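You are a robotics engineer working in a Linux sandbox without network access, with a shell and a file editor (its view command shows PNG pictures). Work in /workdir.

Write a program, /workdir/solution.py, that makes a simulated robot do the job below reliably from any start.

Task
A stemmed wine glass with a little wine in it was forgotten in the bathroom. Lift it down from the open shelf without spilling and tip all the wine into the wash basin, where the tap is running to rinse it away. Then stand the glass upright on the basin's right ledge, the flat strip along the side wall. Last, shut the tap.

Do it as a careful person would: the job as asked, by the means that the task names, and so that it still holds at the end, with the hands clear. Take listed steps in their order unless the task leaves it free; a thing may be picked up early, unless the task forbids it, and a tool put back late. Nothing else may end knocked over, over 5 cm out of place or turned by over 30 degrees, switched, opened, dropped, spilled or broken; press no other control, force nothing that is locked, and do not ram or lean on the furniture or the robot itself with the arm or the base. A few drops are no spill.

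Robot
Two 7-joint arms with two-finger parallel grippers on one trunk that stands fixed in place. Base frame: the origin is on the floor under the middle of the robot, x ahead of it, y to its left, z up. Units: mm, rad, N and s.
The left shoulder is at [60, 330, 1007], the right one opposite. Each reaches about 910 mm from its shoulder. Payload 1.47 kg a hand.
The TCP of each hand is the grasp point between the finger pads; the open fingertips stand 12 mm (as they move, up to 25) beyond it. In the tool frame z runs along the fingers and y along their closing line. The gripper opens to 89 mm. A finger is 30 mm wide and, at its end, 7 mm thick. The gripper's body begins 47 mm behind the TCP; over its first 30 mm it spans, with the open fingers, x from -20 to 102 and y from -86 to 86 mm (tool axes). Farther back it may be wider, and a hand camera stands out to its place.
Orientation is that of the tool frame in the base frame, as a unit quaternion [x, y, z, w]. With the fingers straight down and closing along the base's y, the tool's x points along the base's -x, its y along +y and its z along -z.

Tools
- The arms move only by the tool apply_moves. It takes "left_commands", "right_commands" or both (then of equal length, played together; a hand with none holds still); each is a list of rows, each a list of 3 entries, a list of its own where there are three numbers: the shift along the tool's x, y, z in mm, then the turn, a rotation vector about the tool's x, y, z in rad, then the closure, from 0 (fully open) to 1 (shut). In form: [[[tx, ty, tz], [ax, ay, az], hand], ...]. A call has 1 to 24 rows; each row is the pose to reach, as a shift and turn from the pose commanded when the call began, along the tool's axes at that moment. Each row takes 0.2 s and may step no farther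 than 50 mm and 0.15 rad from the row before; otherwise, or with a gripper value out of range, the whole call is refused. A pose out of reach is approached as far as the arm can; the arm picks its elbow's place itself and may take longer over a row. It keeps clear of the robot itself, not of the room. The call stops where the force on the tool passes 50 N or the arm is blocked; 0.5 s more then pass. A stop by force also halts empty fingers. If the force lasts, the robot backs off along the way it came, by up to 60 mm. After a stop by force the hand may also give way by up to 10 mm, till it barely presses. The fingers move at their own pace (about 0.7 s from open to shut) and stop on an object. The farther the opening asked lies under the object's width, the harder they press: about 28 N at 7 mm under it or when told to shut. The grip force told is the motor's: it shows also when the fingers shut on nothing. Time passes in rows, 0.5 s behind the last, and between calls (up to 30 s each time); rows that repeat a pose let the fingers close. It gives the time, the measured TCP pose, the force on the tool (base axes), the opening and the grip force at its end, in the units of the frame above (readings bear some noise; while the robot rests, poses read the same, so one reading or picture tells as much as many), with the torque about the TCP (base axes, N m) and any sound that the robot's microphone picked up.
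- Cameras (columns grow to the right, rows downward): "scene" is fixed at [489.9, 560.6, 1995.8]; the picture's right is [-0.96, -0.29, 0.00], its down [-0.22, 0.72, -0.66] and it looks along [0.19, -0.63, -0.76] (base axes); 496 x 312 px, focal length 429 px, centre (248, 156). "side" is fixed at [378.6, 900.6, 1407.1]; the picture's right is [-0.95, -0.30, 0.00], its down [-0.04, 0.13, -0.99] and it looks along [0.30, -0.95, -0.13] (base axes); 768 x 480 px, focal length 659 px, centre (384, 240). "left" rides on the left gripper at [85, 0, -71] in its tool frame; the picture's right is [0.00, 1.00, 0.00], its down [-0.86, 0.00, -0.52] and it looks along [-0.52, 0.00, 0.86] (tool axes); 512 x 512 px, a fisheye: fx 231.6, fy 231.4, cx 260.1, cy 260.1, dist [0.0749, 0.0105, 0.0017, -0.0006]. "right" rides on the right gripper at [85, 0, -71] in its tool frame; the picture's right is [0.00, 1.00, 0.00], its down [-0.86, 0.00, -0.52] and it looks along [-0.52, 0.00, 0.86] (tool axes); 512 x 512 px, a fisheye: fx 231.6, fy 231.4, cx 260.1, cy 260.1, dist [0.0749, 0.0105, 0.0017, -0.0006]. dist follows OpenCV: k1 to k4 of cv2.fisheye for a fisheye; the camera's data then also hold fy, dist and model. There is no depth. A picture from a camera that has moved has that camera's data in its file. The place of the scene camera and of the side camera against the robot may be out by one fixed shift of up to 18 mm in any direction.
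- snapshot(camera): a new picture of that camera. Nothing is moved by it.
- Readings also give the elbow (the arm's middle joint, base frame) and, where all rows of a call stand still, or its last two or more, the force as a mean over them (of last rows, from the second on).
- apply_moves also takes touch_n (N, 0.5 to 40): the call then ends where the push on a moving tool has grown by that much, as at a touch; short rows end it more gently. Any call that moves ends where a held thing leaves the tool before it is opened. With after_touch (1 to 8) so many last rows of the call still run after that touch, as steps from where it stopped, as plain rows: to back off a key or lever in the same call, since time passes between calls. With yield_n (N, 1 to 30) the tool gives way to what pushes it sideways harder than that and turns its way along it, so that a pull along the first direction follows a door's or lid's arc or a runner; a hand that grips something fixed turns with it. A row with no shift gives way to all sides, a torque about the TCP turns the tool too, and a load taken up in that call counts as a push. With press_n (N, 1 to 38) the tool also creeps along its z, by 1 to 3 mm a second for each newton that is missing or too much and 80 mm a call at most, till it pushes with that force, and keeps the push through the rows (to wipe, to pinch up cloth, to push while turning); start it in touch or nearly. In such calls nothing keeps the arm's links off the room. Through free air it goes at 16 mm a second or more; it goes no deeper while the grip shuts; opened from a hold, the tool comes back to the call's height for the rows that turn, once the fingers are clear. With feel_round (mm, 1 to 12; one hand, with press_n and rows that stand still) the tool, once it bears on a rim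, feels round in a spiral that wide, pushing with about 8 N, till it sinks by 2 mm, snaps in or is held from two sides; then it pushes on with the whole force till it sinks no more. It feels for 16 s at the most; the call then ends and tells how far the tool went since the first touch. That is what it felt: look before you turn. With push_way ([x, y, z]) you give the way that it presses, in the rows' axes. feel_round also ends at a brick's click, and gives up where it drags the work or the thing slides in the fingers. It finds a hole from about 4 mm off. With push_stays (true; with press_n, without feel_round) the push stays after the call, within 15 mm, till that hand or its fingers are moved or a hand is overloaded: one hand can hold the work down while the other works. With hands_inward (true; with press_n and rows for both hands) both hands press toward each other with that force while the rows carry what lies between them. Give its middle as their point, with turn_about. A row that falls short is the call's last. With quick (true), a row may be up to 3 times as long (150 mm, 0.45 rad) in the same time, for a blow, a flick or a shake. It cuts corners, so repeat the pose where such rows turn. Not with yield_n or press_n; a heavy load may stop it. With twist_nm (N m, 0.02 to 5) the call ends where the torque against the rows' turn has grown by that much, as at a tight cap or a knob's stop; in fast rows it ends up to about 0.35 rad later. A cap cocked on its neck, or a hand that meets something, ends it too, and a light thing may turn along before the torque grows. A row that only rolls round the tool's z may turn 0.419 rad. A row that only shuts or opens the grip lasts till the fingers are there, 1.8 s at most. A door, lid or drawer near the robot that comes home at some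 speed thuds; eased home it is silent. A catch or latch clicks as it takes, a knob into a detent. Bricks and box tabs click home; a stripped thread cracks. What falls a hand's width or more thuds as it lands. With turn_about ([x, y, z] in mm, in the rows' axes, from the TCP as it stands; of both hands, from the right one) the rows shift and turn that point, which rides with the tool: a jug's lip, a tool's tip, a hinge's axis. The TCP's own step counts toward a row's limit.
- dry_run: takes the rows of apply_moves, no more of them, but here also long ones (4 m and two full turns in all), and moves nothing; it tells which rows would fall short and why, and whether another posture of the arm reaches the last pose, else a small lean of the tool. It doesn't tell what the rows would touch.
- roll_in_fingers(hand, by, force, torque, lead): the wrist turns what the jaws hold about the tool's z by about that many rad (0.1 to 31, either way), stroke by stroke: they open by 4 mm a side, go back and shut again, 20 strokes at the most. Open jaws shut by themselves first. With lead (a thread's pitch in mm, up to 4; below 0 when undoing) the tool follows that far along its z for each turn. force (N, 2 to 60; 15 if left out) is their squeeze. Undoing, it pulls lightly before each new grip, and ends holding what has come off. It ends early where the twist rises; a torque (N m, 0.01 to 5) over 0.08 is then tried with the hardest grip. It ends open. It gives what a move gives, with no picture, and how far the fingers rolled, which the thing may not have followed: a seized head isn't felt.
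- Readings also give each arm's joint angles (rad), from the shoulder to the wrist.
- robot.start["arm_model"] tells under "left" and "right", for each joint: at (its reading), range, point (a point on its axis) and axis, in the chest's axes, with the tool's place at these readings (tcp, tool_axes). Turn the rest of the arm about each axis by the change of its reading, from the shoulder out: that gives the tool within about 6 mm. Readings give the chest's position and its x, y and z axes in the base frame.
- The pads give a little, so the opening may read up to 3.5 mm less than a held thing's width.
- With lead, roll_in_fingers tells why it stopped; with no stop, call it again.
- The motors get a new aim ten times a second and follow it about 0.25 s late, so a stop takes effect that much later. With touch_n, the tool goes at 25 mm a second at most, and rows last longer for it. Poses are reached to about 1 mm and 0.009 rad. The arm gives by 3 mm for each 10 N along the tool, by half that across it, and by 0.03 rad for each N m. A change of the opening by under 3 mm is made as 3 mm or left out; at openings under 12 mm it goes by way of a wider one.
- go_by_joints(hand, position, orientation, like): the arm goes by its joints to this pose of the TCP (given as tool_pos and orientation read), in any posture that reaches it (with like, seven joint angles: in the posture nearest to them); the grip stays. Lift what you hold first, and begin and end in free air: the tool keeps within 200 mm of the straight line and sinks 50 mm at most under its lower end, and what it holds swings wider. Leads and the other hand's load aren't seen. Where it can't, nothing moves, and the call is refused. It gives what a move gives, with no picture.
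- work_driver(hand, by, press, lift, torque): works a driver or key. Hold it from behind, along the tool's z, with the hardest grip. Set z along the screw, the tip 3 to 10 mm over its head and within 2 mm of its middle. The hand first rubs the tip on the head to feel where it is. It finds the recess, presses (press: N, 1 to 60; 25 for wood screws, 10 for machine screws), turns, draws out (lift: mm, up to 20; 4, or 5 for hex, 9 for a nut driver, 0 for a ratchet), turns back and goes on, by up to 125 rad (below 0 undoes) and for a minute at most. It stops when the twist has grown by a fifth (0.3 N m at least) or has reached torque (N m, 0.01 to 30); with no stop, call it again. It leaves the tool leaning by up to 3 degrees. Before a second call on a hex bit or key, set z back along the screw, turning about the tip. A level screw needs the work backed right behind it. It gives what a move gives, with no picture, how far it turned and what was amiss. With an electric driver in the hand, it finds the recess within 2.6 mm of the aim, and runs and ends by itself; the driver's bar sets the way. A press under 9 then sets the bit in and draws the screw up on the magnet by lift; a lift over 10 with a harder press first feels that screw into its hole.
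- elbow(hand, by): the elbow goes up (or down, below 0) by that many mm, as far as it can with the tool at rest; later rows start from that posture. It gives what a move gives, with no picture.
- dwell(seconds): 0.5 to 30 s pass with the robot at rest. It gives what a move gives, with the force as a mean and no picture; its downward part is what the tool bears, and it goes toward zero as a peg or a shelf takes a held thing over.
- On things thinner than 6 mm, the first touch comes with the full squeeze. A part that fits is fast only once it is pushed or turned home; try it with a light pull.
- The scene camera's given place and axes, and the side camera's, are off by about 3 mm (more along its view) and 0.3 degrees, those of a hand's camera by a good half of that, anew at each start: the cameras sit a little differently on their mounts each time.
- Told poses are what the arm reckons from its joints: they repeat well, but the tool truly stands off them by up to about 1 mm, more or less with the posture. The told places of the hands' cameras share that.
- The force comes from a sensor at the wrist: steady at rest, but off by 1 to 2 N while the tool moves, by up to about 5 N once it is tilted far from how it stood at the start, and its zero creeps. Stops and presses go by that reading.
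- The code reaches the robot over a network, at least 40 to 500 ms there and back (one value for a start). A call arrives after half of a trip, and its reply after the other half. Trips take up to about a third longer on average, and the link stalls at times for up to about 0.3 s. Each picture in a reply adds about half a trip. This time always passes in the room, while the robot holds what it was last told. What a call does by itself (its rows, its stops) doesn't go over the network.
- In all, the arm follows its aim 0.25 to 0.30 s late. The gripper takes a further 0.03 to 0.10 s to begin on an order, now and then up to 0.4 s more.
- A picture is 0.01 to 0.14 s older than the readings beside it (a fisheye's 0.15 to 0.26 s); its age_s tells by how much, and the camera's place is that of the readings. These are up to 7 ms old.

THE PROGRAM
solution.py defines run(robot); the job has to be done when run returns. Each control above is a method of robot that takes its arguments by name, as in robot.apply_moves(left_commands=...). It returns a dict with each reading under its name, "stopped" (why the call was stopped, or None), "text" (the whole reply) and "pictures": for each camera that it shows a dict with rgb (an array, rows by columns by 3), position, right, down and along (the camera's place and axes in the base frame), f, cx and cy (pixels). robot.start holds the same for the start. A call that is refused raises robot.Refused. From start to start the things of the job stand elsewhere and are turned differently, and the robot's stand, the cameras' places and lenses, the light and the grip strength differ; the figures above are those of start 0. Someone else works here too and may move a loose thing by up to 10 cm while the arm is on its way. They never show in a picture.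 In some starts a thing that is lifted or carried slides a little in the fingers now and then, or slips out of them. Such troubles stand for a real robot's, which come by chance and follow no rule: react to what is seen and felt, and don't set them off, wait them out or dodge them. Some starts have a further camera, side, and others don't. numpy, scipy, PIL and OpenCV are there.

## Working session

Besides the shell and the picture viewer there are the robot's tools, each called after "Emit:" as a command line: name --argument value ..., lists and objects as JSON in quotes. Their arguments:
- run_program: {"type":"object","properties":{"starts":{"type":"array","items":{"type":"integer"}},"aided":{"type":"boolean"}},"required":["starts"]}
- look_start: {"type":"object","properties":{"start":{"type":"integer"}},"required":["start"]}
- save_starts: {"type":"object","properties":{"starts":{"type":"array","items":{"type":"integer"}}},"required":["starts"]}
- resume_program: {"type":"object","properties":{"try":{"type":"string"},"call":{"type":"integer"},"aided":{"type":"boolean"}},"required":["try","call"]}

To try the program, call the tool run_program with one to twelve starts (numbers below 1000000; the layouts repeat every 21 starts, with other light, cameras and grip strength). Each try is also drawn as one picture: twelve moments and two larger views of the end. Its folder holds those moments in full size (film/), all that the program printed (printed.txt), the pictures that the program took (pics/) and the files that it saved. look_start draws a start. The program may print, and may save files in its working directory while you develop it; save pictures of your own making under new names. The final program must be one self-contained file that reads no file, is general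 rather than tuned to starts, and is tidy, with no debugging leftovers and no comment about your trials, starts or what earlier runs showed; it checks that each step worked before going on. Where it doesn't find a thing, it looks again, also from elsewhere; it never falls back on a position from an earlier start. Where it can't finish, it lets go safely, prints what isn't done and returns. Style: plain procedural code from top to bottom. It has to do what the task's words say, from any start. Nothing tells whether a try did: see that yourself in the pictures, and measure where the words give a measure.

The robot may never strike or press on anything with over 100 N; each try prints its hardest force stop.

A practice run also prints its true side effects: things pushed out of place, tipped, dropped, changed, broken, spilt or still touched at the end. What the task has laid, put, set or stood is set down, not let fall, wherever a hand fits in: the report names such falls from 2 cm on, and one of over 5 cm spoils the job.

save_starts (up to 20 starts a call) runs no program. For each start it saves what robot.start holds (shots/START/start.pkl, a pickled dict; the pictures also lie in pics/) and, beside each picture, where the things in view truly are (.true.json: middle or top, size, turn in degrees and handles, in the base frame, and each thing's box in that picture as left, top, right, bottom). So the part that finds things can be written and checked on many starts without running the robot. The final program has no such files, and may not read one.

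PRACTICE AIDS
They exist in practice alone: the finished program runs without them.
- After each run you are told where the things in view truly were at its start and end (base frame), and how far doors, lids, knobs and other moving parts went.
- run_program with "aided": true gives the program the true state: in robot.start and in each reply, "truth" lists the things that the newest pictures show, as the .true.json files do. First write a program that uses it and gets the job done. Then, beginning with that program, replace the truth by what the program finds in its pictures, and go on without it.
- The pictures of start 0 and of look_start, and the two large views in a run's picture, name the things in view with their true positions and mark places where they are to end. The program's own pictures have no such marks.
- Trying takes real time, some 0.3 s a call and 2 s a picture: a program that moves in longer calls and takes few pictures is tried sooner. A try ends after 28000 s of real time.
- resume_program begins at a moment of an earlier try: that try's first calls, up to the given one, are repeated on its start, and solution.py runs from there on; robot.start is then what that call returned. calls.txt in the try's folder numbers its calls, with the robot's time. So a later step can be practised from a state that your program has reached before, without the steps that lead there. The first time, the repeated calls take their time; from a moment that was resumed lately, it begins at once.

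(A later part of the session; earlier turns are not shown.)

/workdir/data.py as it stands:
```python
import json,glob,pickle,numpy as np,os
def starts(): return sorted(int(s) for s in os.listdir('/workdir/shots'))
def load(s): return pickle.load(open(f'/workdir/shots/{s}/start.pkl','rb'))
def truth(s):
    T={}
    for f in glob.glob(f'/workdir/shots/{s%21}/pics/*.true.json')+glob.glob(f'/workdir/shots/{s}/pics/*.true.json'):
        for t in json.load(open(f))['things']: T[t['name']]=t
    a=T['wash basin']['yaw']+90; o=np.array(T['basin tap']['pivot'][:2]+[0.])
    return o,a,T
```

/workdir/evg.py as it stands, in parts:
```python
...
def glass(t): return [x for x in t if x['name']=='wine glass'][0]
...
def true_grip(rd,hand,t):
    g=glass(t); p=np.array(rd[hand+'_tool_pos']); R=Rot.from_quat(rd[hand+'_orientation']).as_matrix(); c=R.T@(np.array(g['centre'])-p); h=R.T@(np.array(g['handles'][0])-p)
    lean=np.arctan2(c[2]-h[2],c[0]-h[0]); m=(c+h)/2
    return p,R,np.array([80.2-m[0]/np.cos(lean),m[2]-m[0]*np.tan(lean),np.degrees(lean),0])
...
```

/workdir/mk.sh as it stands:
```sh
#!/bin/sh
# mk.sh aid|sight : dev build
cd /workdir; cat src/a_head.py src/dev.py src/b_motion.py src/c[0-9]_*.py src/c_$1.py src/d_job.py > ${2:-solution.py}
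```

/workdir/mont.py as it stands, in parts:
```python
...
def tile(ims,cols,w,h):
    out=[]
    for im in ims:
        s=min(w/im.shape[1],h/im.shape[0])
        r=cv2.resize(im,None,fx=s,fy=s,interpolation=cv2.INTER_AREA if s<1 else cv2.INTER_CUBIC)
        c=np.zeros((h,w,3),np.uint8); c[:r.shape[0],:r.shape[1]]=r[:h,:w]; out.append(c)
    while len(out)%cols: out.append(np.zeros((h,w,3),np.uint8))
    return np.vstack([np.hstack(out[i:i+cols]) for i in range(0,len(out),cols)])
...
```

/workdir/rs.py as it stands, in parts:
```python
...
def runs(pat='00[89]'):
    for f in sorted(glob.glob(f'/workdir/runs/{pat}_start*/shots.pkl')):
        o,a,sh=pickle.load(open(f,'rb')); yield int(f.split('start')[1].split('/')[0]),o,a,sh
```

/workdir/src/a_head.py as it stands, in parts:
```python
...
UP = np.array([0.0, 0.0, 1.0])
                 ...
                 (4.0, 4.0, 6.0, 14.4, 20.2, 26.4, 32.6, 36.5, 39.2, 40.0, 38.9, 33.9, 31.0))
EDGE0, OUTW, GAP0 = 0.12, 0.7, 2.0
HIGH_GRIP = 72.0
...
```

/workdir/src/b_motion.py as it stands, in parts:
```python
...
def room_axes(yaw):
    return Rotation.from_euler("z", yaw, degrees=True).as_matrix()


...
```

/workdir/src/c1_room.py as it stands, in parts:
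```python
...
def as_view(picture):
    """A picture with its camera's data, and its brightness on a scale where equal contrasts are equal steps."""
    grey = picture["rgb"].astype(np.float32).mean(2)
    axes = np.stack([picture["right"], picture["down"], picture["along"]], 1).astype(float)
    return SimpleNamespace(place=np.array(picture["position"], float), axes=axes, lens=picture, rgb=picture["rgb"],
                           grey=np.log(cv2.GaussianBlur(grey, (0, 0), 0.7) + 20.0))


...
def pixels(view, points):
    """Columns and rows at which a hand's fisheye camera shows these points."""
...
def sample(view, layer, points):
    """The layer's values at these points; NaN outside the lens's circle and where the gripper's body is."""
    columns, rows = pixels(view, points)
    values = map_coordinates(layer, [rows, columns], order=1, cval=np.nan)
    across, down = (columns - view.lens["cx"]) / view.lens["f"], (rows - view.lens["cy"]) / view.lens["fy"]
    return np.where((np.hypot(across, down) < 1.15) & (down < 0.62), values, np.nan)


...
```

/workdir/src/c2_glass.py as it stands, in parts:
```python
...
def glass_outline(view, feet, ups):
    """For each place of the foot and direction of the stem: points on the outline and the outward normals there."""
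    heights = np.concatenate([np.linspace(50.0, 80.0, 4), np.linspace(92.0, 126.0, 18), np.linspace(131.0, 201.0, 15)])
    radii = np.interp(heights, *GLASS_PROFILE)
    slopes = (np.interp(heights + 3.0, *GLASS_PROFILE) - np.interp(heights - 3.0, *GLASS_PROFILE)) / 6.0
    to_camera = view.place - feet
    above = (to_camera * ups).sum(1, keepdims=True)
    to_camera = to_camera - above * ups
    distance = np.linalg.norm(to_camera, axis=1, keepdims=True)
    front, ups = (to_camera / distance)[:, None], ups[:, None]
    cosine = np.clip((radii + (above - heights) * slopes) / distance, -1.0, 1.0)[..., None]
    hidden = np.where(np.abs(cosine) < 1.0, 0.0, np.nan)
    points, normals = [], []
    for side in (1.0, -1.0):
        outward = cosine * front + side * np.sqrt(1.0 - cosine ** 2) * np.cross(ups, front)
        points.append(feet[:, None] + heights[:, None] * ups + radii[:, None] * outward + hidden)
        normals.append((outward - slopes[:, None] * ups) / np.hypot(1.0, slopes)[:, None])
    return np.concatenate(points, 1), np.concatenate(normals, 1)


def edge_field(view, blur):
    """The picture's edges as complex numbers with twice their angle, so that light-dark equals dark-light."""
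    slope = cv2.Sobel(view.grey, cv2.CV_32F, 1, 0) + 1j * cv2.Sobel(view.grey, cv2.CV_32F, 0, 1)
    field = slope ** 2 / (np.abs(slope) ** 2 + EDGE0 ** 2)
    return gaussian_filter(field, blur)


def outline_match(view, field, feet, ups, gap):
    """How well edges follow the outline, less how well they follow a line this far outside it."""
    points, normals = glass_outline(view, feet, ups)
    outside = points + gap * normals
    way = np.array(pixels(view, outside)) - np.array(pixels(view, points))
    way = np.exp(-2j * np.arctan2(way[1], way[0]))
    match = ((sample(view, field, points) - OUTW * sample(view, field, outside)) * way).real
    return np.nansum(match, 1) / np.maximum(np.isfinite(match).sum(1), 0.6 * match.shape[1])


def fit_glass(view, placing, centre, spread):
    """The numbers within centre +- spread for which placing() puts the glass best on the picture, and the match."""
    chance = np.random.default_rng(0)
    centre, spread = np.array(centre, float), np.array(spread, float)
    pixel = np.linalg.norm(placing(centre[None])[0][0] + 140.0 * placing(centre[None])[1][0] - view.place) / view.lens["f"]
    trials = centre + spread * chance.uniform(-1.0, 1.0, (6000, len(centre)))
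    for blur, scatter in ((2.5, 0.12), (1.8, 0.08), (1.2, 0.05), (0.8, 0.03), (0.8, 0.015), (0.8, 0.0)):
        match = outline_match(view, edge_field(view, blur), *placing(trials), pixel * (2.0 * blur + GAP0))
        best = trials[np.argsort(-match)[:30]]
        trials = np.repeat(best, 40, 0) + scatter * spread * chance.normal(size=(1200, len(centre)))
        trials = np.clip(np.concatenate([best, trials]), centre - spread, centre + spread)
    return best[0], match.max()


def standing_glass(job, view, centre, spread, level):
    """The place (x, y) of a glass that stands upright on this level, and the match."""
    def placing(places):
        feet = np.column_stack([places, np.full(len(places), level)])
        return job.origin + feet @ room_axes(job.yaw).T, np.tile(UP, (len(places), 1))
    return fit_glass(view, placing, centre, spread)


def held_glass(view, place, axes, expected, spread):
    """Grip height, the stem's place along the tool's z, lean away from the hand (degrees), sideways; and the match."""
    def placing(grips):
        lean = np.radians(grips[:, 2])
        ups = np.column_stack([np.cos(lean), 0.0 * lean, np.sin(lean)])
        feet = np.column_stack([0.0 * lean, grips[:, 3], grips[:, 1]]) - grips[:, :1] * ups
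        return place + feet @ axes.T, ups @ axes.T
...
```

```bash
cd /workdir; cat evg.py rs.py evr.py cal.py mont.py cam.py fake.py; ls runs runs/009* | head -60; cat runs/009*24*/log.txt 2>/dev/null | head -80
```

```text
import rs,numpy as np,solution as S,sys,time
from types import SimpleNamespace
from scipy.spatial.transform import Rotation as Rot
from multiprocessing import Pool
np.set_printoptions(suppress=True,precision=2,linewidth=170)
for kv in sys.argv[2:]: k,v=kv.split('='); setattr(S,k,float(v))
def glass(t): return [x for x in t if x['name']=='wine glass'][0]
def shelf(x):
    s,o,a,sh=x; job=SimpleNamespace(origin=o,yaw=a); out=[]
    for k,(tag,hand,p,rd,t) in enumerate(sh[:5]):
        tr=(S.room_axes(a).T@(np.array(glass(t)['centre'])-o))[:2]; v=S.as_view(p); t0=time.time()
        e,m=S.standing_glass(job,v,*(((10,255),(45,115)) if k<2 else (tr+[4,-5],(20,20))),1211.); out.append([*(e-tr),m,time.time()-t0])
    return out
def true_grip(rd,hand,t):
    g=glass(t); p=np.array(rd[hand+'_tool_pos']); R=Rot.from_quat(rd[hand+'_orientation']).as_matrix(); c=R.T@(np.array(g['centre'])-p); h=R.T@(np.array(g['handles'][0])-p)
    lean=np.arctan2(c[2]-h[2],c[0]-h[0]); m=(c+h)/2
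    return p,R,np.array([80.2-m[0]/np.cos(lean),m[2]-m[0]*np.tan(lean),np.degrees(lean),0])
TAGS=['lifted','out','over','upright','offer','taken','via','above']
def held(x):
    s,o,a,sh=x; out=[]
    for tg in TAGS:
        q=[y for y in sh if y[0]==tg]
        if not q: out.append([np.nan]*5); continue
        tag,hand,p,rd,t=q[0]; P,R,tr=true_grip(rd,hand,t); low=hand=='right' and s%21!=14
        e,m=S.held_glass(S.as_view(p),P,R,(45,8,-10,0) if low else (70,10,0,0),(25,14,10,4) if low else (14,14,10,4)); out.append([*(e-tr),m])
    return out
if __name__=='__main__':
    D=list(rs.runs()); E=np.array(Pool(2).map(globals()[sys.argv[1]],D))
    for k in range(E.shape[1]): print((TAGS[k] if sys.argv[1]=='held' else str(k)).ljust(8),'mean',np.nanmean(E[:,k],0),'std',np.nanstd(E[:,k],0),'maxabs',np.nanmax(abs(E[:,k]),0)[:4],'min',np.nanmin(E[:,k],0)[-1 if sys.argv[1]=='held' else 2].round(2))
import glob,pickle,numpy as np
def runs(pat='00[89]'):
    for f in sorted(glob.glob(f'/workdir/runs/{pat}_start*/shots.pkl')):
        o,a,sh=pickle.load(open(f,'rb')); yield int(f.split('start')[1].split('/')[0]),o,a,sh
import data,numpy as np,solution as S,time,sys
from multiprocessing import Pool
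def ev(s):
    o,a,T=data.truth(s); d=data.load(s); V=[S.as_view(d['pictures'][c]) for c in sys.argv[1].split(',')]; t=time.time(); o2,a2,c=S.search_room(V)
    e=lambda p:(S.room_axes(a).T@(o2+S.room_axes(a2)@p-o)-p)[:2]
    return [s,*e(np.array([-180,-305,0])),*e(np.array([-79,0,0])),a2-a,c,time.time()-t]
if __name__=='__main__':
    E=np.array(Pool(2).map(ev,data.starts())); np.set_printoptions(suppress=True,precision=2,linewidth=150)
    print('mean',E.mean(0)[1:]);print('std',E.std(0)[1:]);print('min',E.min(0)[1:]);print('max',E.max(0)[1:]); print(E[np.argsort(-np.abs(E[:,1:5]).max(1))[:6]])
import data,numpy as np,solution as S
from scipy.optimize import least_squares
from multiprocessing import Pool
def obs(s):
    o,a,T=data.truth(s); R=S.room_axes(a); P,N=S.room_edges(); out=[]
    for c in('left','right'):
        v=S.as_view(data.load(s)['pictures'][c]); off=np.arange(-18,18.1,.5); ac=o+(P[:,None]+off[:,None]*N[:,None])@R.T; ah=4*(N@R.T)[:,None]
        st=np.nan_to_num(S.sample(v,v.grey,ac+ah)-S.sample(v,v.grey,ac-ah)); cam=R.T@(v.place-o)
        for i in range(len(P)):
            if st[i].max()>.15: out.append((i,off[st[i].argmax()],st[i].max(),*((cam-P[i])[:2]/(cam-P[i])[2]),c=='right',s%21))
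    return out
if __name__=='__main__':
    O=np.array(sum(Pool(2).map(obs,data.starts()),[])); P,N=S.room_edges(); idx=O[:,0].astype(int)
    nl=len(S.EDGE_LINES); groups=[range(16*k,16*k+16) for k in range(nl)]+[range(16*nl+12*k,16*nl+12*k+12) for k in range(len(S.DARK_DISCS))]
    for gi,g in enumerate(groups):
        m=np.isin(idx,g); n=N[idx[m]]; dz=-(O[m,3]*n[:,0]+O[m,4]*n[:,1])
        A=np.c_[np.ones(m.sum()),dz] if gi<nl else np.c_[np.ones(m.sum()),dz,n[:,:2]]
        x=least_squares(lambda c:A@c-O[m,1],np.zeros(A.shape[1]),loss='cauchy',f_scale=2).x; r=O[m,1]-A@x
        print(gi,'n',m.sum(),'along normal,dz,(dx,dy)',x.round(1),'mad',np.median(abs(r)).round(1),'step',np.median(O[m,2]).round(2),[(c,l,np.median(O[m,1][k]).round(1)) for c in(0,1) for l in(0,1,2,14) for k in [(O[m,5]==c)&(O[m,6]==l)] if k.any()])
import pickle,sys,cv2,numpy as np
def tile(ims,cols,w,h):
    out=[]
    for im in ims:
        s=min(w/im.shape[1],h/im.shape[0])
        r=cv2.resize(im,None,fx=s,fy=s,interpolation=cv2.INTER_AREA if s<1 else cv2.INTER_CUBIC)
        c=np.zeros((h,w,3),np.uint8); c[:r.shape[0],:r.shape[1]]=r[:h,:w]; out.append(c)
    while len(out)%cols: out.append(np.zeros((h,w,3),np.uint8))
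    return np.vstack([np.hstack(out[i:i+cols]) for i in range(0,len(out),cols)])
if __name__=='__main__':
    cam=sys.argv[1]; ss=[int(a) for a in sys.argv[3:]]
    ims=[]
    for s in ss:
        im=pickle.load(open(f'shots/{s}/start.pkl','rb'))['pictures'][cam]['rgb'][:,:,::-1].copy()
        cv2.putText(im,str(s),(5,20),0,0.7,(0,255,255),2); ims.append(im)
    w,h=(496,312) if cam in('scene','side') else (500,500)
    cv2.imwrite(sys.argv[2],tile(ims,3,w,h))
import numpy as np,cv2
def project(c,P):
    P=np.asarray(P,float); d=P-c['position']
    x,y,z=d@c['right'],d@c['down'],d@c['along']
    if 'dist' in c:
        r=np.hypot(x,y)+1e-9; t=np.arctan2(r,z); k=c['dist']; t2=t*t
        s=t*(1+t2*(k[0]+t2*(k[1]+t2*(k[2]+t2*k[3]))))/r
        return np.stack([c['cx']+c['f']*s*x,c['cy']+c['fy']*s*y],-1)
    return np.stack([c['cx']+c['f']*x/z,c['cy']+c['f']*y/z],-1)
def ortho(c,origin,u,v,nu,nv,res):
    "picture of the plane origin + u*col + v*row"
    U,V=np.meshgrid(np.arange(nu)*res,np.arange(nv)*res)
    P=np.array(origin)+U[...,None]*np.array(u)+V[...,None]*np.array(v)
    px=project(c,P).astype(np.float32)
    return cv2.remap(c['rgb'],px[...,0],px[...,1],cv2.INTER_CUBIC)
def gridded(c,o,Rr,origin,u,v,w,h,res,step=20,gamma=1.0):
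    im=ortho(c,o+Rr@np.array(origin,float),Rr@np.array(u,float),Rr@np.array(v,float),int(w/res),int(h/res),res)[:,:,::-1]
    im=(255*(im/255.)**gamma).astype(np.uint8).copy()
    u=np.array(u);v=np.array(v);iu=np.abs(u).argmax();iv=np.abs(v).argmax()
    for k in range(-2000,2000,step):
        a=(k-origin[iu])/u[iu]/res
        if 0<=a<im.shape[1]: cv2.line(im,(int(round(a)),0),(int(round(a)),8),(0,255,255)); cv2.putText(im,str(k),(int(a)-12,20),0,0.33,(0,140,255))
        b=(k-origin[iv])/v[iv]/res
        if 0<=b<im.shape[0]: cv2.line(im,(0,int(round(b))),(8,int(round(b))),(0,255,255)); cv2.putText(im,str(k),(9,int(b)+3),0,0.33,(0,140,255))
    return im
"offline stand-in for the robot: kinematics only"
import sys,pickle,numpy as np,time,json,glob
from types import SimpleNamespace
from scipy.spatial.transform import Rotation as Rot
import solution as S, data
class Fake:
    class Refused(Exception): pass
    def __init__(s,n):
        s.start=data.load(n); o,a,T=data.truth(n); s.start['truth']=list(T.values()); s.r=dict(s.start); s.j=SimpleNamespace(robot=s,origin=np.zeros(3),yaw=0); s.n=0
        for h in('left','right'): s.set(h,np.array(s.r[h+'_joint angles'])[None])
    def set(s,h,q):
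        p,R,_,_=S.arm_chain(s.j,h,q); s.r[h+'_joint angles']=q[0].tolist(); s.r[h+'_tool_pos']=p[0].tolist(); s.r[h+'_orientation']=Rot.from_matrix(R[0]).as_quat().tolist()
    def apply_moves(s,left_commands=None,right_commands=None,**k):
        h='left' if left_commands else 'right'; rows=left_commands or right_commands; assert len(rows)<=24
        p=np.array(s.r[h+'_tool_pos']);R=Rot.from_quat(s.r[h+'_orientation']).as_matrix(); q=np.array(s.r[h+'_joint angles'])[None]
        for d,w,g in rows: q,e=S.track(s.j,h,q,(p+R@d,R@Rot.from_rotvec(w).as_matrix()),4)
        s.set(h,q); s.r[h+'_finger_gap']=7.6 if g==1 else 40; s.r[h+'_grip_force']=28; s.r[h+'_mean force']=s.r[h+'_wrist_force']=[0,0,-1.8*(g==1)]; s.r['time_s']+=.2*len(rows)+.7; return dict(s.r)
    def go_by_joints(s,hand,position,orientation,like):
        s.set(hand,np.array(like)[None]); s.r['time_s']+=2; return dict(s.r)
    def dwell(s,seconds): s.r['time_s']+=seconds; return dict(s.r)
    def snapshot(s,camera): return s.start
if __name__=='__main__':
    S.finish=lambda j:None
    for n in map(int,sys.argv[1:]):
        S.LOG.clear(); t=time.time(); S.run(Fake(n)); print('start',n,round(time.time()-t),'s'); print('\n'.join(l for l in S.LOG if l.split()[0] in('plan','route')))
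runs:
003_start7
004_start7
005_start7
007_start7
008_start0
008_start1
008_start14
008_start2
009_start24
009_start26
009_start27
009_start29
009_start30
009_start31
009_start32
009_start33
009_start34
009_start36
009_start37
009_start41

runs/009_start24:
calls.txt
film
film.png
log.txt
pics
printed.txt
shots.pkl
solution.py

runs/009_start26:
calls.txt
film
film.png
log.txt
pics
printed.txt
shots.pkl
solution.py

runs/009_start27:
calls.txt
film
film.png
log.txt
pics
printed.txt
shots.pkl
solution.py

runs/009_start29:
calls.txt
film
film.png
log.txt
pics
printed.txt
shots.pkl
plan left here [-405.   47.] best 128 [ 0.47 -0.41 -0.15  2.13 -2.03  0.37  1.99]
leg [ 0.01 -0.01 -0.    0.   -0.   -0.    0.01] [ 1.  1. -1.] 10.8
leg [-0.06  0.02  0.01  0.    0.03 -0.03 -0.02] [-8. -8.  4.] 12.8
leg [-0.05  0.01  0.02  0.    0.03 -0.03 -0.01] [-6. -7.  2.] 14.9
leg [-0.03  0.01  0.02 -0.    0.02 -0.01 -0.01] [-2. -4.  1.] 16.9
leg [-0.03  0.01  0.02 -0.    0.01 -0.01  0.  ] [-2. -4.  1.] 18.8
leg [ 0.01 -0.   -0.01  0.   -0.01  0.01  0.  ] [ 0.  1. -0.] 20.8
route left [  131. -1840.] t 20.8
seen [ -5. 299.] 22.7 [-250.  270. 1291.]
route left [  121. -1864.] t 22.7
seen [ -5. 299.] 26.3 [-212.  300. 1283.]
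seen [ -5. 299.] 29.2 [-123.  298. 1283.]
seen [ -5. 299.] 31.6 [ -59.  298. 1284.]
seen [ -5. 299.] 34.1 [ -13.  299. 1282.]
lifted 1.79 42.3 gap 7.1 Fz -3.3 glass [  -5.  299. 1323.] tilt 0 in hand c [30.  0.  8.] h [-14.   0.   8.] []
out 46.0 gap 7.1 Fz -3.3 glass [-195.  298. 1323.] tilt 0 in hand c [30.  0.  8.] h [-14.   0.   8.] []
over 50.5 gap 7.1 Fz -2.9 glass [-221.   46. 1113.] tilt 0 in hand c [30. -0.  8.] h [-15.  -0.   8.] []
poured 69.3 gap 7.1 Fz -2.7 glass [-178.   56.  972.] tilt 138 in hand c [30.  0.  9.] h [-15.  -0.   9.] []
upright 75.8 gap 7.1 Fz -3.2 glass [-220.   45. 1112.] tilt 0 in hand c [30.  0.  8.] h [-15.   0.   9.] []
plan left here [-1029.] best 70 [ 0.99 -0.17 -1.02  1.83  1.42  1.57 -1.74]
leg [-0.13  0.01  0.12 -0.    0.01 -0.02  0.  ] [-0. -6. -0.] 81.7
leg [-0.02  0.01  0.01  0.    0.01 -0.01 -0.  ] [ 0. -3.  2.] 83.9
leg [-0.06  0.07 -0.03  0.02  0.1  -0.06 -0.04] [  4. -15.  14.] 86.1
leg [-0.07  0.41 -0.3   0.04  0.7  -0.13 -0.4 ] [ 26. -22.  98.] 89.3
leg [-0.11  0.27 -0.13 -0.01  0.38  0.06 -0.24] [ 30. -37.  54.] 91.2
leg [ 0.01 -0.01  0.    0.   -0.01 -0.01  0.01] [-0.  1. -1.] 92.8
leg [-0.05  0.02  0.04 -0.    0.02  0.01 -0.  ] [ 0. -5.  1.] 94.9
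route left [105.] t 94.9
offer 96.2 gap 7.1 Fz -1.3 glass [-320.  214. 1336.] tilt 0 in hand c [30.  0.  8.] h [-15.   0.   8.] []
plan right here [-60. -24.] best 89 [ 1.09 -0.68 -0.22  2.37 -1.51  0.27  1.41]
leg [-0.04  0.01  0.02  0.    0.02 -0.01 -0.01] [-5.  4.  1.] 103.8
leg [-0.05  0.01  0.02  0.    0.02 -0.01 -0.01] [-5.  5.  1.] 105.7
leg [-0.05  0.01  0.03  0.01  0.03 -0.02 -0.01] [-6.  6.  1.] 107.6
leg [-0.06  0.01  0.03  0.    0.03 -0.03 -0.02] [-7.  6.  2.] 109.4
leg [-0.06  0.01  0.04  0.    0.03 -0.03 -0.01] [-9.  7.  2.] 111.3
leg [-0.06  0.01  0.04  0.    0.02 -0.03 -0.  ] [-9.  7.  1.] 113.3
route right [80. 78.] t 113.3
facing 115.2 gap 40.1 Fz -0.3 glass [-320.  215. 1335.] tilt 0 in hand c [ 96.  -0. 166.] h [ 53.  -0. 174.] []
near 117.7 gap 40.1 Fz -0.2 glass [-320.  215. 1335.] tilt 0 in hand c [77. -1. 58.] h [33. -1. 66.] []
round 120.3 gap 40.1 Fz -0.1 glass [-320.  215. 1335.] tilt 0 in hand c [68. -1. -1.] h [25. -1.  6.] []
both 122.6 gap 7.5 Fz -0.3 glass [-320.  215. 1335.] tilt 0 in hand c [68. -1. -2.] h [25. -1.  6.] []
taken 127.2 gap 7.5 Fz 0.0 glass [-321.  215. 1335.] tilt 0 in hand c [68. -2. -2.] h [24. -2.  6.] []
route right [61. 60.] t 127.2
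via 133.5 gap 7.5 Fz 0.0 glass [-202. -138. 1115.] tilt 0 in hand c [69. -1. -3.] h [24. -1.  5.] []
above 137.8 gap 7.5 Fz 0.3 glass [-180. -303.  982.] tilt 1 in hand c [68. -1. -3.] h [25. -0.  5.] []
stopped in row 13 (right hand): the force on the tool changed by as much as was asked; the commanded pose now lies on the row's line, as far along as the tool got [ 0.79  0.08 -1.24]
borne -0.14
down 145.0 gap 7.5 Fz 0.1 glass [-180. -304.  941.] tilt 0 in hand c [69. -1. -3.] h [25. -1.  5.] []
open 147.3 gap 39.4 Fz 0.2 glass [-180. -304.  940.] tilt 0 in hand c [68. -1. -3.] h [25. -1.  5.] []
back 149.9 gap 39.4 Fz -0.1 glass [-180. -304.  940.] tilt 0 in hand c [79. -1. 67.] h [35. -1. 74.] []
away 153.5 gap 39.4 Fz -0.1 glass [-180. -304.  940.] tilt 0 in hand c [-129.  148.  110.] h [-172.  147.  117.] []
route right [72. 67.] t 153.5
tap0 156.8 gap 0.0 Fz -0.1 glass [-180. -304.  940.] tilt 0 in hand c [-147.  269.   35.] h [-187.  269.   53.] []
tap1 159.6 gap 0.0 Fz -0.5 glass [-180. -304.  940.] tilt 0 in hand c [-183.  268.  -92.] h [-223.  268.  -73.] []
None [-0.05  0.24 -0.9 ]
tap2 163.8 gap 0.0 Fz 8.5 glass [-180. -304.  940.] tilt 0 in hand c [-146.  268. -110.] h [-186.  267.  -92.] []
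tap3 167.1 gap 0.0 Fz 0.3 glass [-180. -304.  940.] tilt 0 in hand c [-143.  266.   36.] h [-182.  266.   55.] []
```

```bash
cd /workdir; export OMP_NUM_THREADS=1; cat > sheet.py <<'E'
import rs,sys,cv2,numpy as np,mont
# sheet.py pat start tags...
pat,st=sys.argv[1],int(sys.argv[2]); tags=sys.argv[3:]
for s,o,a,sh in rs.runs(pat):
    if s!=st: continue
    ims=[]
    for k,(tag,hand,p,rd,t) in enumerate(sh):
        if str(k) in tags or tag.split()[0] in tags:
            im=p['rgb'][:,:,::-1].copy(); cv2.putText(im,f'{k} {tag}',(5,20),0,0.6,(0,255,255),2); ims.append(im)
    cv2.imwrite('v/a.png',mont.tile(ims,3,512,512))
E
python3 sheet.py 009 24 0 2 4 over poured upright
```

```text
(no output)
```

View /workdir/v/a.png

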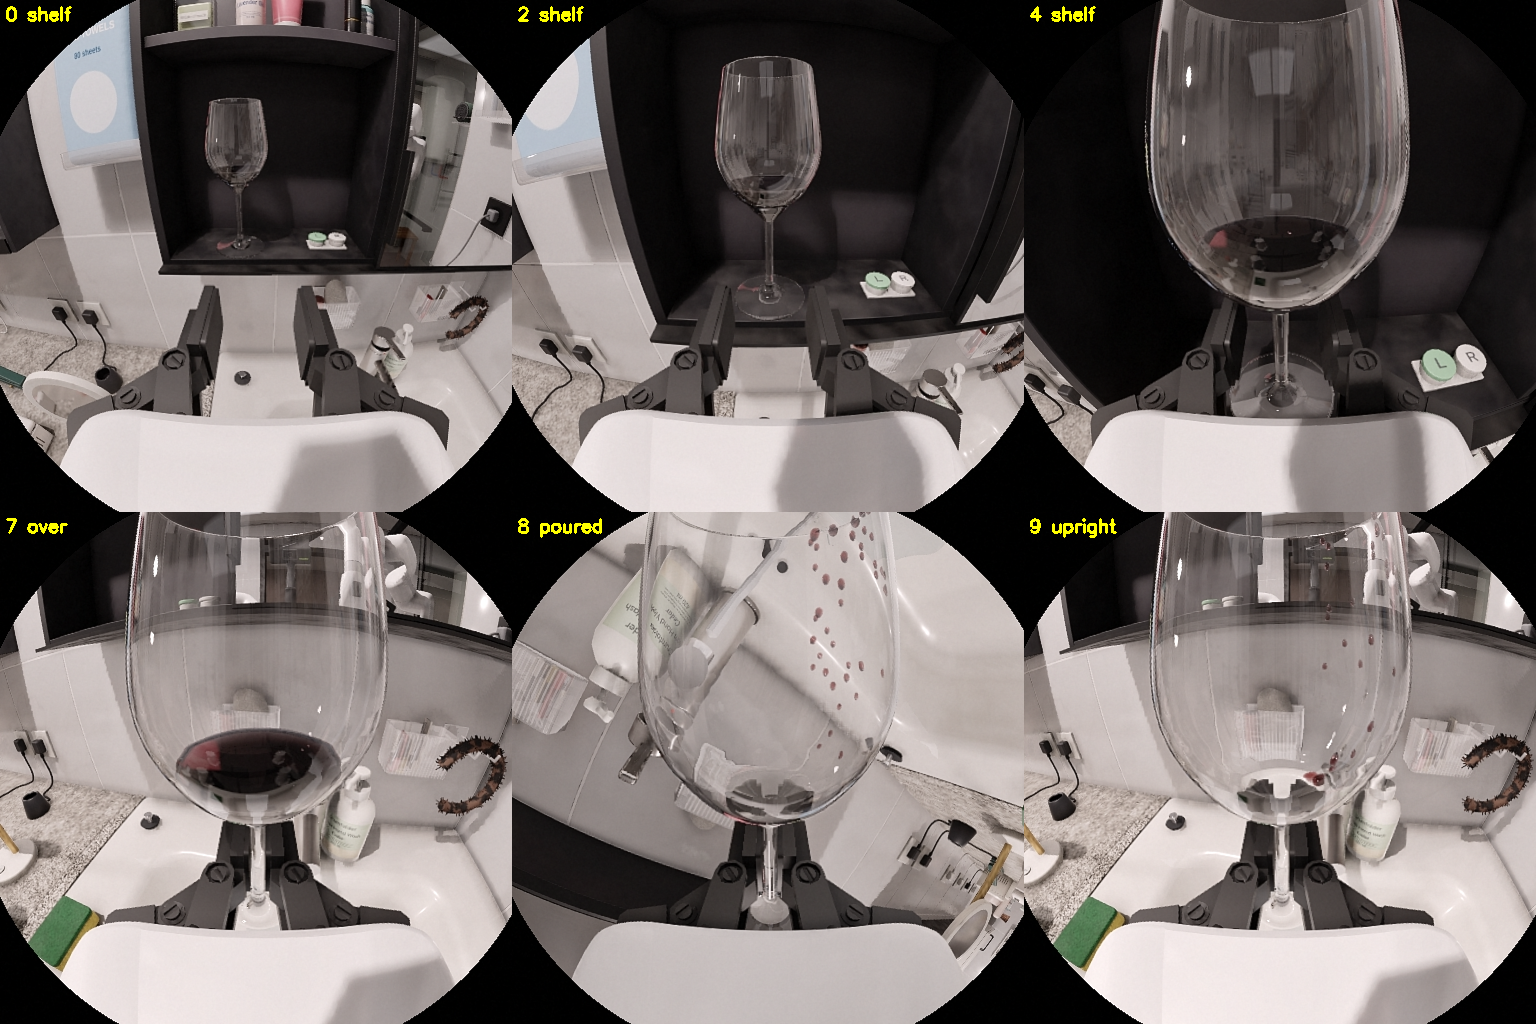

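```bash
cd /workdir; export OMP_NUM_THREADS=1; python3 sheet.py 009 24 facing near round above back away tap0 tap2 tap3; python3 - <<'E'
import data,numpy as np,solution as S
H=[]
for s in data.starts():
    o,a,T=data.truth(s); R=S.room_axes(a); t=T['basin tap']; H.append(np.concatenate([R.T@(np.array(h)-o) for h in t['handles']]))
H=np.array(H); print(H.min(0).round(),H.max(0).round()); print(T.keys()); print(t)
for n in T:
    P=[]
    for s in data.starts():
        o,a,TT=data.truth(s)
        if n in TT and 'centre' in TT[n]: P.append(S.room_axes(a).T@(np.array(TT[n]['centre'])-o))
    if P: print(n,len(P),np.min(P,0).round(),np.max(P,0).round())
E
```

```text
[ -80.   -0. 1018.] [ -79.    0. 1018.]
dict_keys(['wine glass', 'wash basin', "basin's right ledge", 'basin tap', 'hair dryer cord', 'hair dryer plug', 'sensor soap dispenser', 'make-up mirror head', 'hair dryer', 'toothbrush beaker', 'toothbrush', 'make-up sponge', 'make-up mirror light button', 'sponge', 'make-up mirror'])
{'name': 'basin tap', 'centre': [805.0, -134.0, 1000.0], 'handles': [[750.0, -134.0, 1018.0]], 'moves': 'turns', 'axis': [0.0, 1.0, 0.0], 'pivot': [830.0, -134.0, 982.0], 'now': 12.0, 'shut_open': [0.0, 25.0], 'box': [63, 335, 96, 359]}
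wine glass 60 [ -11.  263. 1313.] [  29.  359. 1314.]
wash basin 60 [-160.   11.  780.] [-159.   11.  780.]
basin tap 60 [ -25.   -0. 1000.] [ -24.    0. 1000.]
hair dryer cord 54 [-377. -375. 1115.] [-377. -375. 1115.]
hair dryer plug 54 [-242. -354. 1245.] [-242. -353. 1245.]
sensor soap dispenser 60 [-354.  464.  933.] [-354.  464.  933.]
make-up mirror head 34 [-208.  564. 1048.] [-208.  564. 1048.]
hair dryer 45 [-486. -460. 1425.] [-486. -460. 1425.]
toothbrush beaker 54 [-319. -331. 1538.] [-177. -331. 1538.]
toothbrush 54 [-320. -331. 1584.] [-256. -331. 1584.]
make-up sponge 30 [-406.  647.  857.] [-406.  647.  857.]
make-up mirror light button 13 [-241.  557.  855.] [-241.  557.  855.]
sponge 31 [-270.  319.  854.] [-269.  319.  854.]
make-up mirror 8 [-210.  564.  938.] [-210.  564.  938.]
```

View /workdir/v/a.png

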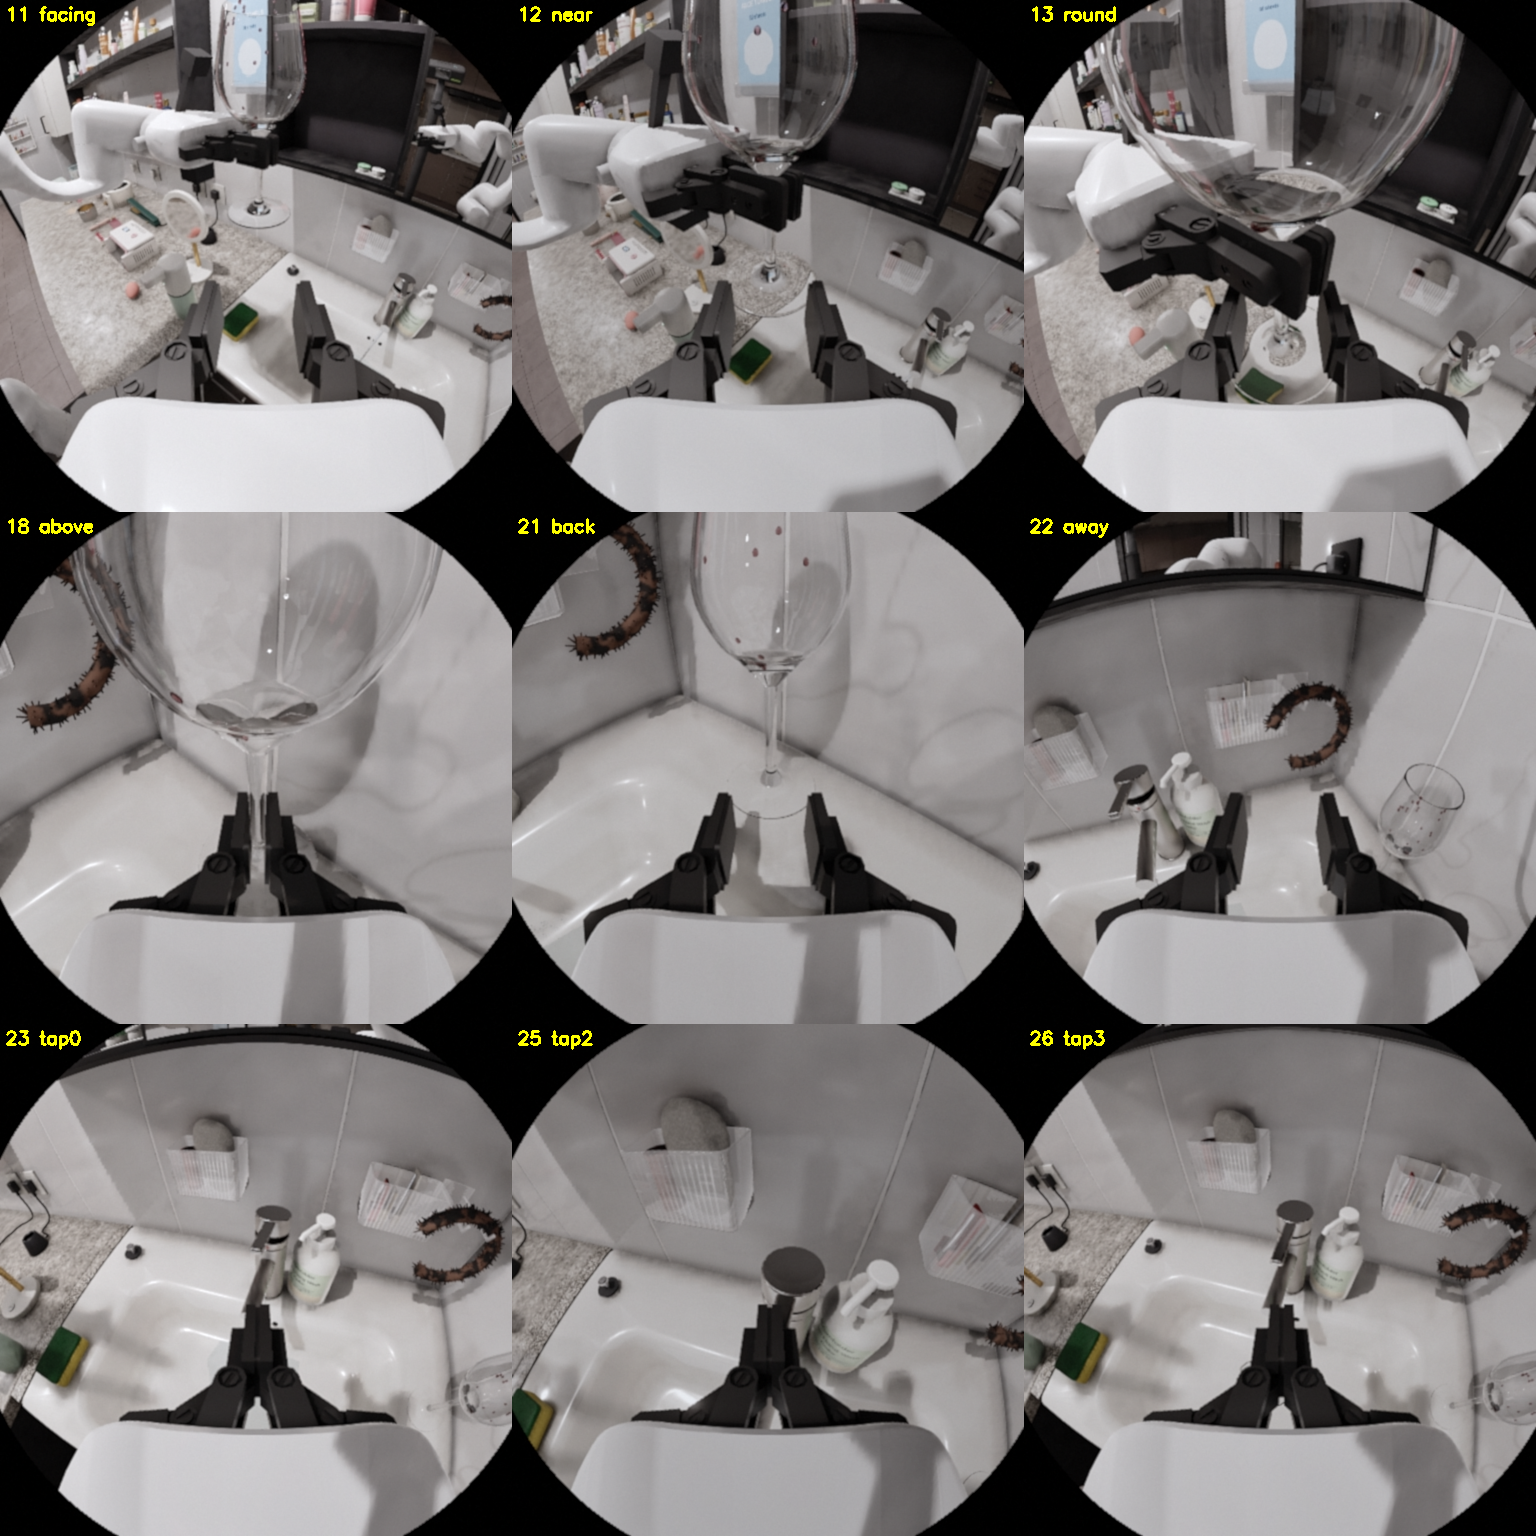

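```bash
cd /workdir; export OMP_NUM_THREADS=1; python3 - <<'E'
import re
p='src/c2_glass.py'; s=open(p).read()
s=s.replace("np.linspace(50.0, 80.0, 4)","np.linspace(STEM0, 80.0, int(STEMN))")
s=s.replace("""    points, normals = glass_outline(view, feet, ups)
    outside = points + gap * normals
""","""    points, normals = glass_outline(view, feet, ups)
    points = points + INFL * pixel * normals
    outside = points + gap * pixel * normals
""").replace("def outline_match(view, field, feet, ups, gap):","def outline_match(view, field, feet, ups, pixel, gap):")
s=s.replace("pixel * (2.0 * blur + GAP0))","pixel, 2.0 * blur + GAP0)\n        match = match - PRIOR * np.degrees(np.arccos(np.clip(placing(trials)[1] @ placing(centre[None])[1][0], -1, 1)))")
open(p,'w').write(s)
p='src/a_head.py'; s=open(p).read()
s=s.replace("EDGE0, OUTW, GAP0 = 0.12, 0.7, 2.0","EDGE0, OUTW, GAP0, INFL, PRIOR, STEM0, STEMN = 0.12, 0.7, 2.0, 0.0, 0.0, 50.0, 4")
open(p,'w').write(s)
E
./mk.sh aid
cat > evh.py <<'E'
import rs,numpy as np,solution as S,sys,time
from types import SimpleNamespace
from scipy.spatial.transform import Rotation as Rot
from multiprocessing import Pool
from evg import glass,true_grip
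np.set_printoptions(suppress=True,precision=2,linewidth=170)
def pose(rd,h): return np.array(rd[h+'_tool_pos']),Rot.from_quat(rd[h+'_orientation']).as_matrix()
def point(P,R,g,h):
    l=np.radians(g[2]); u=np.array([np.cos(l),0,np.sin(l)]); return P+R@(np.array([0,g[3],g[1]])+(h-g[0])*u)
def one(x):
    s,o,a,sh=x; job=SimpleNamespace(origin=o,yaw=a); out={}; T={y[0].split()[0]:y for y in sh}; RA=S.room_axes(a)
    for k in (0,2,4):
        tag,hand,p,rd,t=sh[k]; tr=(RA.T@(np.array(glass(t)['centre'])-o))[:2]
        e,m=S.standing_glass(job,S.as_view(p),*(((10,255),(45,115)) if k<2 else (tr+[4,-5],(20,20))),1211.); out['shelf%d'%k]=[*(e-tr),0,m]
    for tg in ('facing','near','round'):
        if tg not in T: continue
        tag,hand,p,rd,t=T[tg]; P,R,tr=true_grip(rd,'left',t); e,m=S.held_glass(S.as_view(p),P,R,(74,10,0,0),(12,16,8,5))
        R2=pose(rd,'right')[1]; out[tg]=[*(R2.T@(point(P,R,e,36)-point(P,R,tr,36))),m]
    for tg in ('upright','via','above'):
        tag,hand,p,rd,t=T[tg]; P,R,tr=true_grip(rd,hand,t); low=hand=='right' and s%21!=14
        e,m=S.held_glass(S.as_view(p),P,R,(45,8,-10,0) if low else (70,10,0,0),(25,14,8,4) if low else (14,14,8,4)); out[tg]=[*(R.T@(point(P,R,e,0)-point(P,R,tr,0))),m]
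    for tg in ('back','away'):
        tag,hand,p,rd,t=T[tg]; tr=(RA.T@(np.array(glass(T['back'][4])['centre'])-o))[:2]
        e,m=S.standing_glass(job,S.as_view(p),(-175,-300),(25,25),838.); out[tg]=[*(e-tr),0,m]
    if len(sys.argv)>1 and sys.argv[1]=='none':
        e,m=S.standing_glass(job,S.as_view(sh[0][2]),(10,170),(45,30),1211.); out['no shelf0']=[0,0,0,m]
        e,m=S.standing_glass(job,S.as_view(sh[2][2]),(10,180),(20,20),1211.); out['no shelf2']=[0,0,0,m]
        e,m=S.standing_glass(job,S.as_view(T['back'][2]),(-90,-250),(25,25),838.); out['no back']=[0,0,0,m]
        tag,hand,p,rd,t=T['tap0']; e,m=S.held_glass(S.as_view(p),*pose(rd,hand),(70,10,0,0),(14,14,8,4)); out['no held']=[0,0,0,m]
    return out
if __name__=='__main__':
    O=Pool(2).map(one,list(rs.runs()))
    for k in O[0]:
        E=np.array([o[k] for o in O if k in o]); print(k.ljust(9),'mean',E.mean(0),'std',E.std(0),'maxabs',abs(E).max(0),'min',E[:,3].min().round(2))
E
time python3 evh.py none; python3 evh.py x INFL=0.7 PRIOR=0.01;  python3 evh.py x INFL=0.7 PRIOR=0.01 STEM0=22 STEMN=10
```

```text
shelf0    mean [-10.61  -0.65   0.     0.73] std [5.9  2.02 0.   0.05] maxabs [22.67  4.19  0.    0.8 ] min 0.62
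shelf2    mean [-4.2  -0.2   0.    0.67] std [3.37 1.75 0.   0.08] maxabs [8.87 3.3  0.   0.78] min 0.52
shelf4    mean [-0.61  0.34  0.    0.61] std [1.78 1.66 0.   0.07] maxabs [3.24 3.43 0.   0.73] min 0.46
facing    mean [-3.12  0.79 -2.92  0.65] std [1.8  1.49 2.33 0.05] maxabs [7.29 3.76 6.88 0.73] min 0.57
near      mean [-2.53  0.97 -1.09  0.6 ] std [1.73 2.51 1.5  0.05] maxabs [6.21 5.66 3.92 0.67] min 0.52
round     mean [-3.83  0.8   0.31  0.56] std [2.   2.58 3.53 0.05] maxabs [7.41 6.39 6.06 0.7 ] min 0.48
upright   mean [-0.68 -0.39  0.07  0.64] std [1.96 1.64 5.93 0.05] maxabs [ 4.29  2.86 19.1   0.73] min 0.57
via       mean [-3.23 -0.36 -2.81  0.56] std [1.78 0.88 7.18 0.05] maxabs [ 5.71  1.67 14.77  0.73] min 0.51
above     mean [-3.6  -0.1  -3.81  0.54] std [2.62 0.89 6.37 0.06] maxabs [10.05  1.58 14.49  0.66] min 0.44
back      mean [-1.86  3.11  0.    0.39] std [3.01 3.7  0.   0.1 ] maxabs [10.05 12.23  0.    0.63] min 0.23
away      mean [1.65 0.84 0.   0.53] std [1.42 2.15 0.   0.07] maxabs [4.46 4.49 0.   0.73] min 0.41
no shelf0 mean [0.   0.   0.   0.16] std [0.   0.   0.   0.02] maxabs [0.   0.   0.   0.19] min 0.13
no shelf2 mean [0.   0.   0.   0.12] std [0.   0.   0.   0.03] maxabs [0.   0.   0.   0.18] min 0.08
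no back   mean [0.   0.   0.   0.14] std [0.   0.   0.   0.02] maxabs [0.   0.   0.   0.17] min 0.1
no held   mean [0.   0.   0.   0.26] std [0.   0.   0.   0.02] maxabs [0.   0.   0.   0.32] min 0.21
shelf0    mean [-4.04  0.23  0.    0.73] std [5.98 1.97 0.   0.06] maxabs [15.73  3.65  0.    0.8 ] min 0.61
shelf2    mean [-1.76  0.1   0.    0.67] std [3.73 1.67 0.   0.09] maxabs [7.03 3.42 0.   0.77] min 0.51
shelf4    mean [-0.1   0.37  0.    0.61] std [2.03 1.76 0.   0.07] maxabs [4.2  3.69 0.   0.71] min 0.47
facing    mean [-2.33  0.71 -0.22  0.64] std [1.88 1.5  3.31 0.04] maxabs [6.61 3.41 6.72 0.73] min 0.58
near      mean [-2.35  0.38  0.46  0.59] std [1.76 1.77 1.79 0.04] maxabs [5.92 4.37 3.54 0.65] min 0.52
round     mean [-3.86  0.32  1.45  0.54] std [1.75 2.63 2.88 0.05] maxabs [8.22 6.18 6.2  0.67] min 0.47
upright   mean [-1.   -0.36  1.74  0.63] std [1.9  1.63 3.8  0.05] maxabs [ 4.47  2.78 12.52  0.73] min 0.55
via       mean [-3.56 -0.35 -1.21  0.53] std [1.83 0.89 3.44 0.05] maxabs [6.89 1.6  7.94 0.71] min 0.47
above     mean [-3.94 -0.16  0.54  0.52] std [2.59 0.91 4.12 0.05] maxabs [9.95 1.76 9.8  0.65] min 0.45
back      mean [-1.03  2.02  0.    0.39] std [2.9  3.66 0.   0.1 ] maxabs [ 9.2  11.27  0.    0.63] min 0.23
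away      mean [ 2.58 -1.82  0.    0.55] std [1.47 3.06 0.   0.07] maxabs [ 5.2  10.63  0.    0.74] min 0.43
shelf0    mean [-4.32  0.22  0.    0.73] std [6.15 1.86 0.   0.05] maxabs [15.76  3.31  0.    0.8 ] min 0.64
shelf2    mean [-1.71  0.21  0.    0.67] std [3.49 1.59 0.   0.08] maxabs [6.54 3.41 0.   0.76] min 0.53
shelf4    mean [-0.11  0.38  0.    0.6 ] std [1.66 1.61 0.   0.06] maxabs [2.74 3.69 0.   0.69] min 0.49
facing    mean [-2.32  0.23  0.43  0.57] std [1.96 1.74 3.19 0.05] maxabs [6.6  3.37 7.41 0.65] min 0.49
near      mean [-2.4  -0.27  0.96  0.53] std [1.76 1.7  1.72 0.04] maxabs [5.62 5.11 4.01 0.62] min 0.47
round     mean [-4.04 -0.77  2.28  0.45] std [1.68 2.27 3.09 0.05] maxabs [8.1  3.73 7.41 0.58] min 0.39
upright   mean [-1.12 -0.44  1.85  0.61] std [2.05 1.64 2.46 0.04] maxabs [4.39 2.96 7.08 0.68] min 0.54
via       mean [-3.38 -0.36 -0.75  0.53] std [2.23 0.91 1.95 0.04] maxabs [7.66 1.71 4.51 0.65] min 0.48
above     mean [-3.93 -0.15 -0.24  0.51] std [2.58 0.91 2.77 0.04] maxabs [9.72 1.62 7.21 0.61] min 0.45
back      mean [-0.49  1.36  0.    0.38] std [2.3  3.46 0.   0.08] maxabs [5.93 8.32 0.   0.55] min 0.25
away      mean [ 2.56 -1.71  0.    0.47] std [1.44 3.   0.   0.07] maxabs [ 5.2  10.47  0.    0.62] min 0.36
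real	1m6.092s
user	2m0.212s
sys	0m6.498s
```

```bash
cd /workdir; export OMP_NUM_THREADS=1; sed -i 's/= 0.12, 0.7, 2.0, 0.0, 0.0, 50.0, 4/= 0.12, 0.7, 2.0, 0.7, 0.01, 22.0, 10/' src/a_head.py; ./mk.sh aid; cat > calp.py <<'E'
import rs,numpy as np,solution as S
from evg import glass
np.set_printoptions(suppress=True,precision=1,linewidth=200)
H=np.concatenate([np.linspace(22, 80.0, 10), np.linspace(92.0, 126.0, 18), np.linspace(131.0, 201.0, 15)]); off=np.arange(-6,6.1,.25)
for name,sel in (('shelf3,4',lambda k,t:k in(3,4)),('own',lambda k,t:t in('over','upright','offer','via','above')),('far',lambda k,t:t in('facing','near','back'))):
    A=[]
    for s,o,a,sh in rs.runs():
        acc=[]
        for k,(tag,hand,p,rd,t) in enumerate(sh):
            if not sel(k,tag): continue
            g=glass(t)
            if g['tilt']>0: continue
            foot=np.array(g['centre'])-[0,0,102.5]; v=S.as_view(p); f=S.edge_field(v,0.8)
            P,N=S.glass_outline(v,foot[None],S.UP[None]); P,N=P[0],N[0]
            way=np.array(S.pixels(v,P+N))-np.array(S.pixels(v,P)); way=np.exp(-2j*np.arctan2(way[1],way[0]))
            m=(S.sample(v,f,P[:,None]+off[None,:,None]*N[:,None])*way[:,None]).real; acc.append(m)
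        if not acc: continue
        m=np.nanmean(acc,0)
        # outermost fall of the response
        d=np.nan_to_num(m[:,:-6]-m[:,6:]); e=off[3:-3][d.argmax(1)]; e=np.where(d.max(1)>.3,e,np.nan); A.append((e[:len(H)]+e[len(H):])/2)
    print(name); print(H); print(np.nanmedian(A,0))
E
python3 -W ignore calp.py
```

```text
shelf3,4
[ 22.   28.4  34.9  41.3  47.8  54.2  60.7  67.1  73.6  80.   92.   94.   96.   98.  100.  102.  104.  106.  108.  110.  112.  114.  116.  118.  120.  122.  124.  126.  131.  136.  141.  146.  151.
 156.  161.  166.  171.  176.  181.  186.  191.  196.  201. ]
[-0.2  0.7  0.6  1.1  1.   1.   1.5  1.2  1.1  1.2  1.3  1.6  1.7  1.6  1.6  1.3  2.2  1.4  0.5  0.2  1.3  1.4  1.   0.4  1.   1.   0.9  0.6  1.1  0.4  1.1  1.1  0.9  1.1  1.1  1.6  1.3  1.2  1.5
  1.8  1.9  1.6  1.3]
own
[ 22.   28.4  34.9  41.3  47.8  54.2  60.7  67.1  73.6  80.   92.   94.   96.   98.  100.  102.  104.  106.  108.  110.  112.  114.  116.  118.  120.  122.  124.  126.  131.  136.  141.  146.  151.
 156.  161.  166.  171.  176.  181.  186.  191.  196.  201. ]
[ 2.4  2.6  2.7  2.4  0.9  1.8  1.1  0.8  0.5 -1.2  2.4  2.1  0.1  2.2  1.6  1.6  2.4  1.7  2.9  0.8  1.8  2.1  1.5  1.1  1.1  1.1  0.9  0.6  1.   1.   1.4  0.9  1.1  0.5  0.5  1.2  1.2  1.4  1.
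 -0.5  1.5  0.6 -0.3]
far
[ 22.   28.4  34.9  41.3  47.8  54.2  60.7  67.1  73.6  80.   92.   94.   96.   98.  100.  102.  104.  106.  108.  110.  112.  114.  116.  118.  120.  122.  124.  126.  131.  136.  141.  146.  151.
 156.  161.  166.  171.  176.  181.  186.  191.  196.  201. ]
[ 2.8  0.5 -0.8  1.   1.   0.9  1.1  0.2  3.4  0.   0.6  1.4 -0.3 -0.8  2.1  2.1  2.8  2.9  2.2  2.4  2.2  2.5  1.4  1.9  1.9  2.   2.6  1.7  1.2  1.1  1.1  1.   0.5  1.1  1.1  0.8  1.6  2.1  1.5
  1.6  1.1  1.9  1.2]
```

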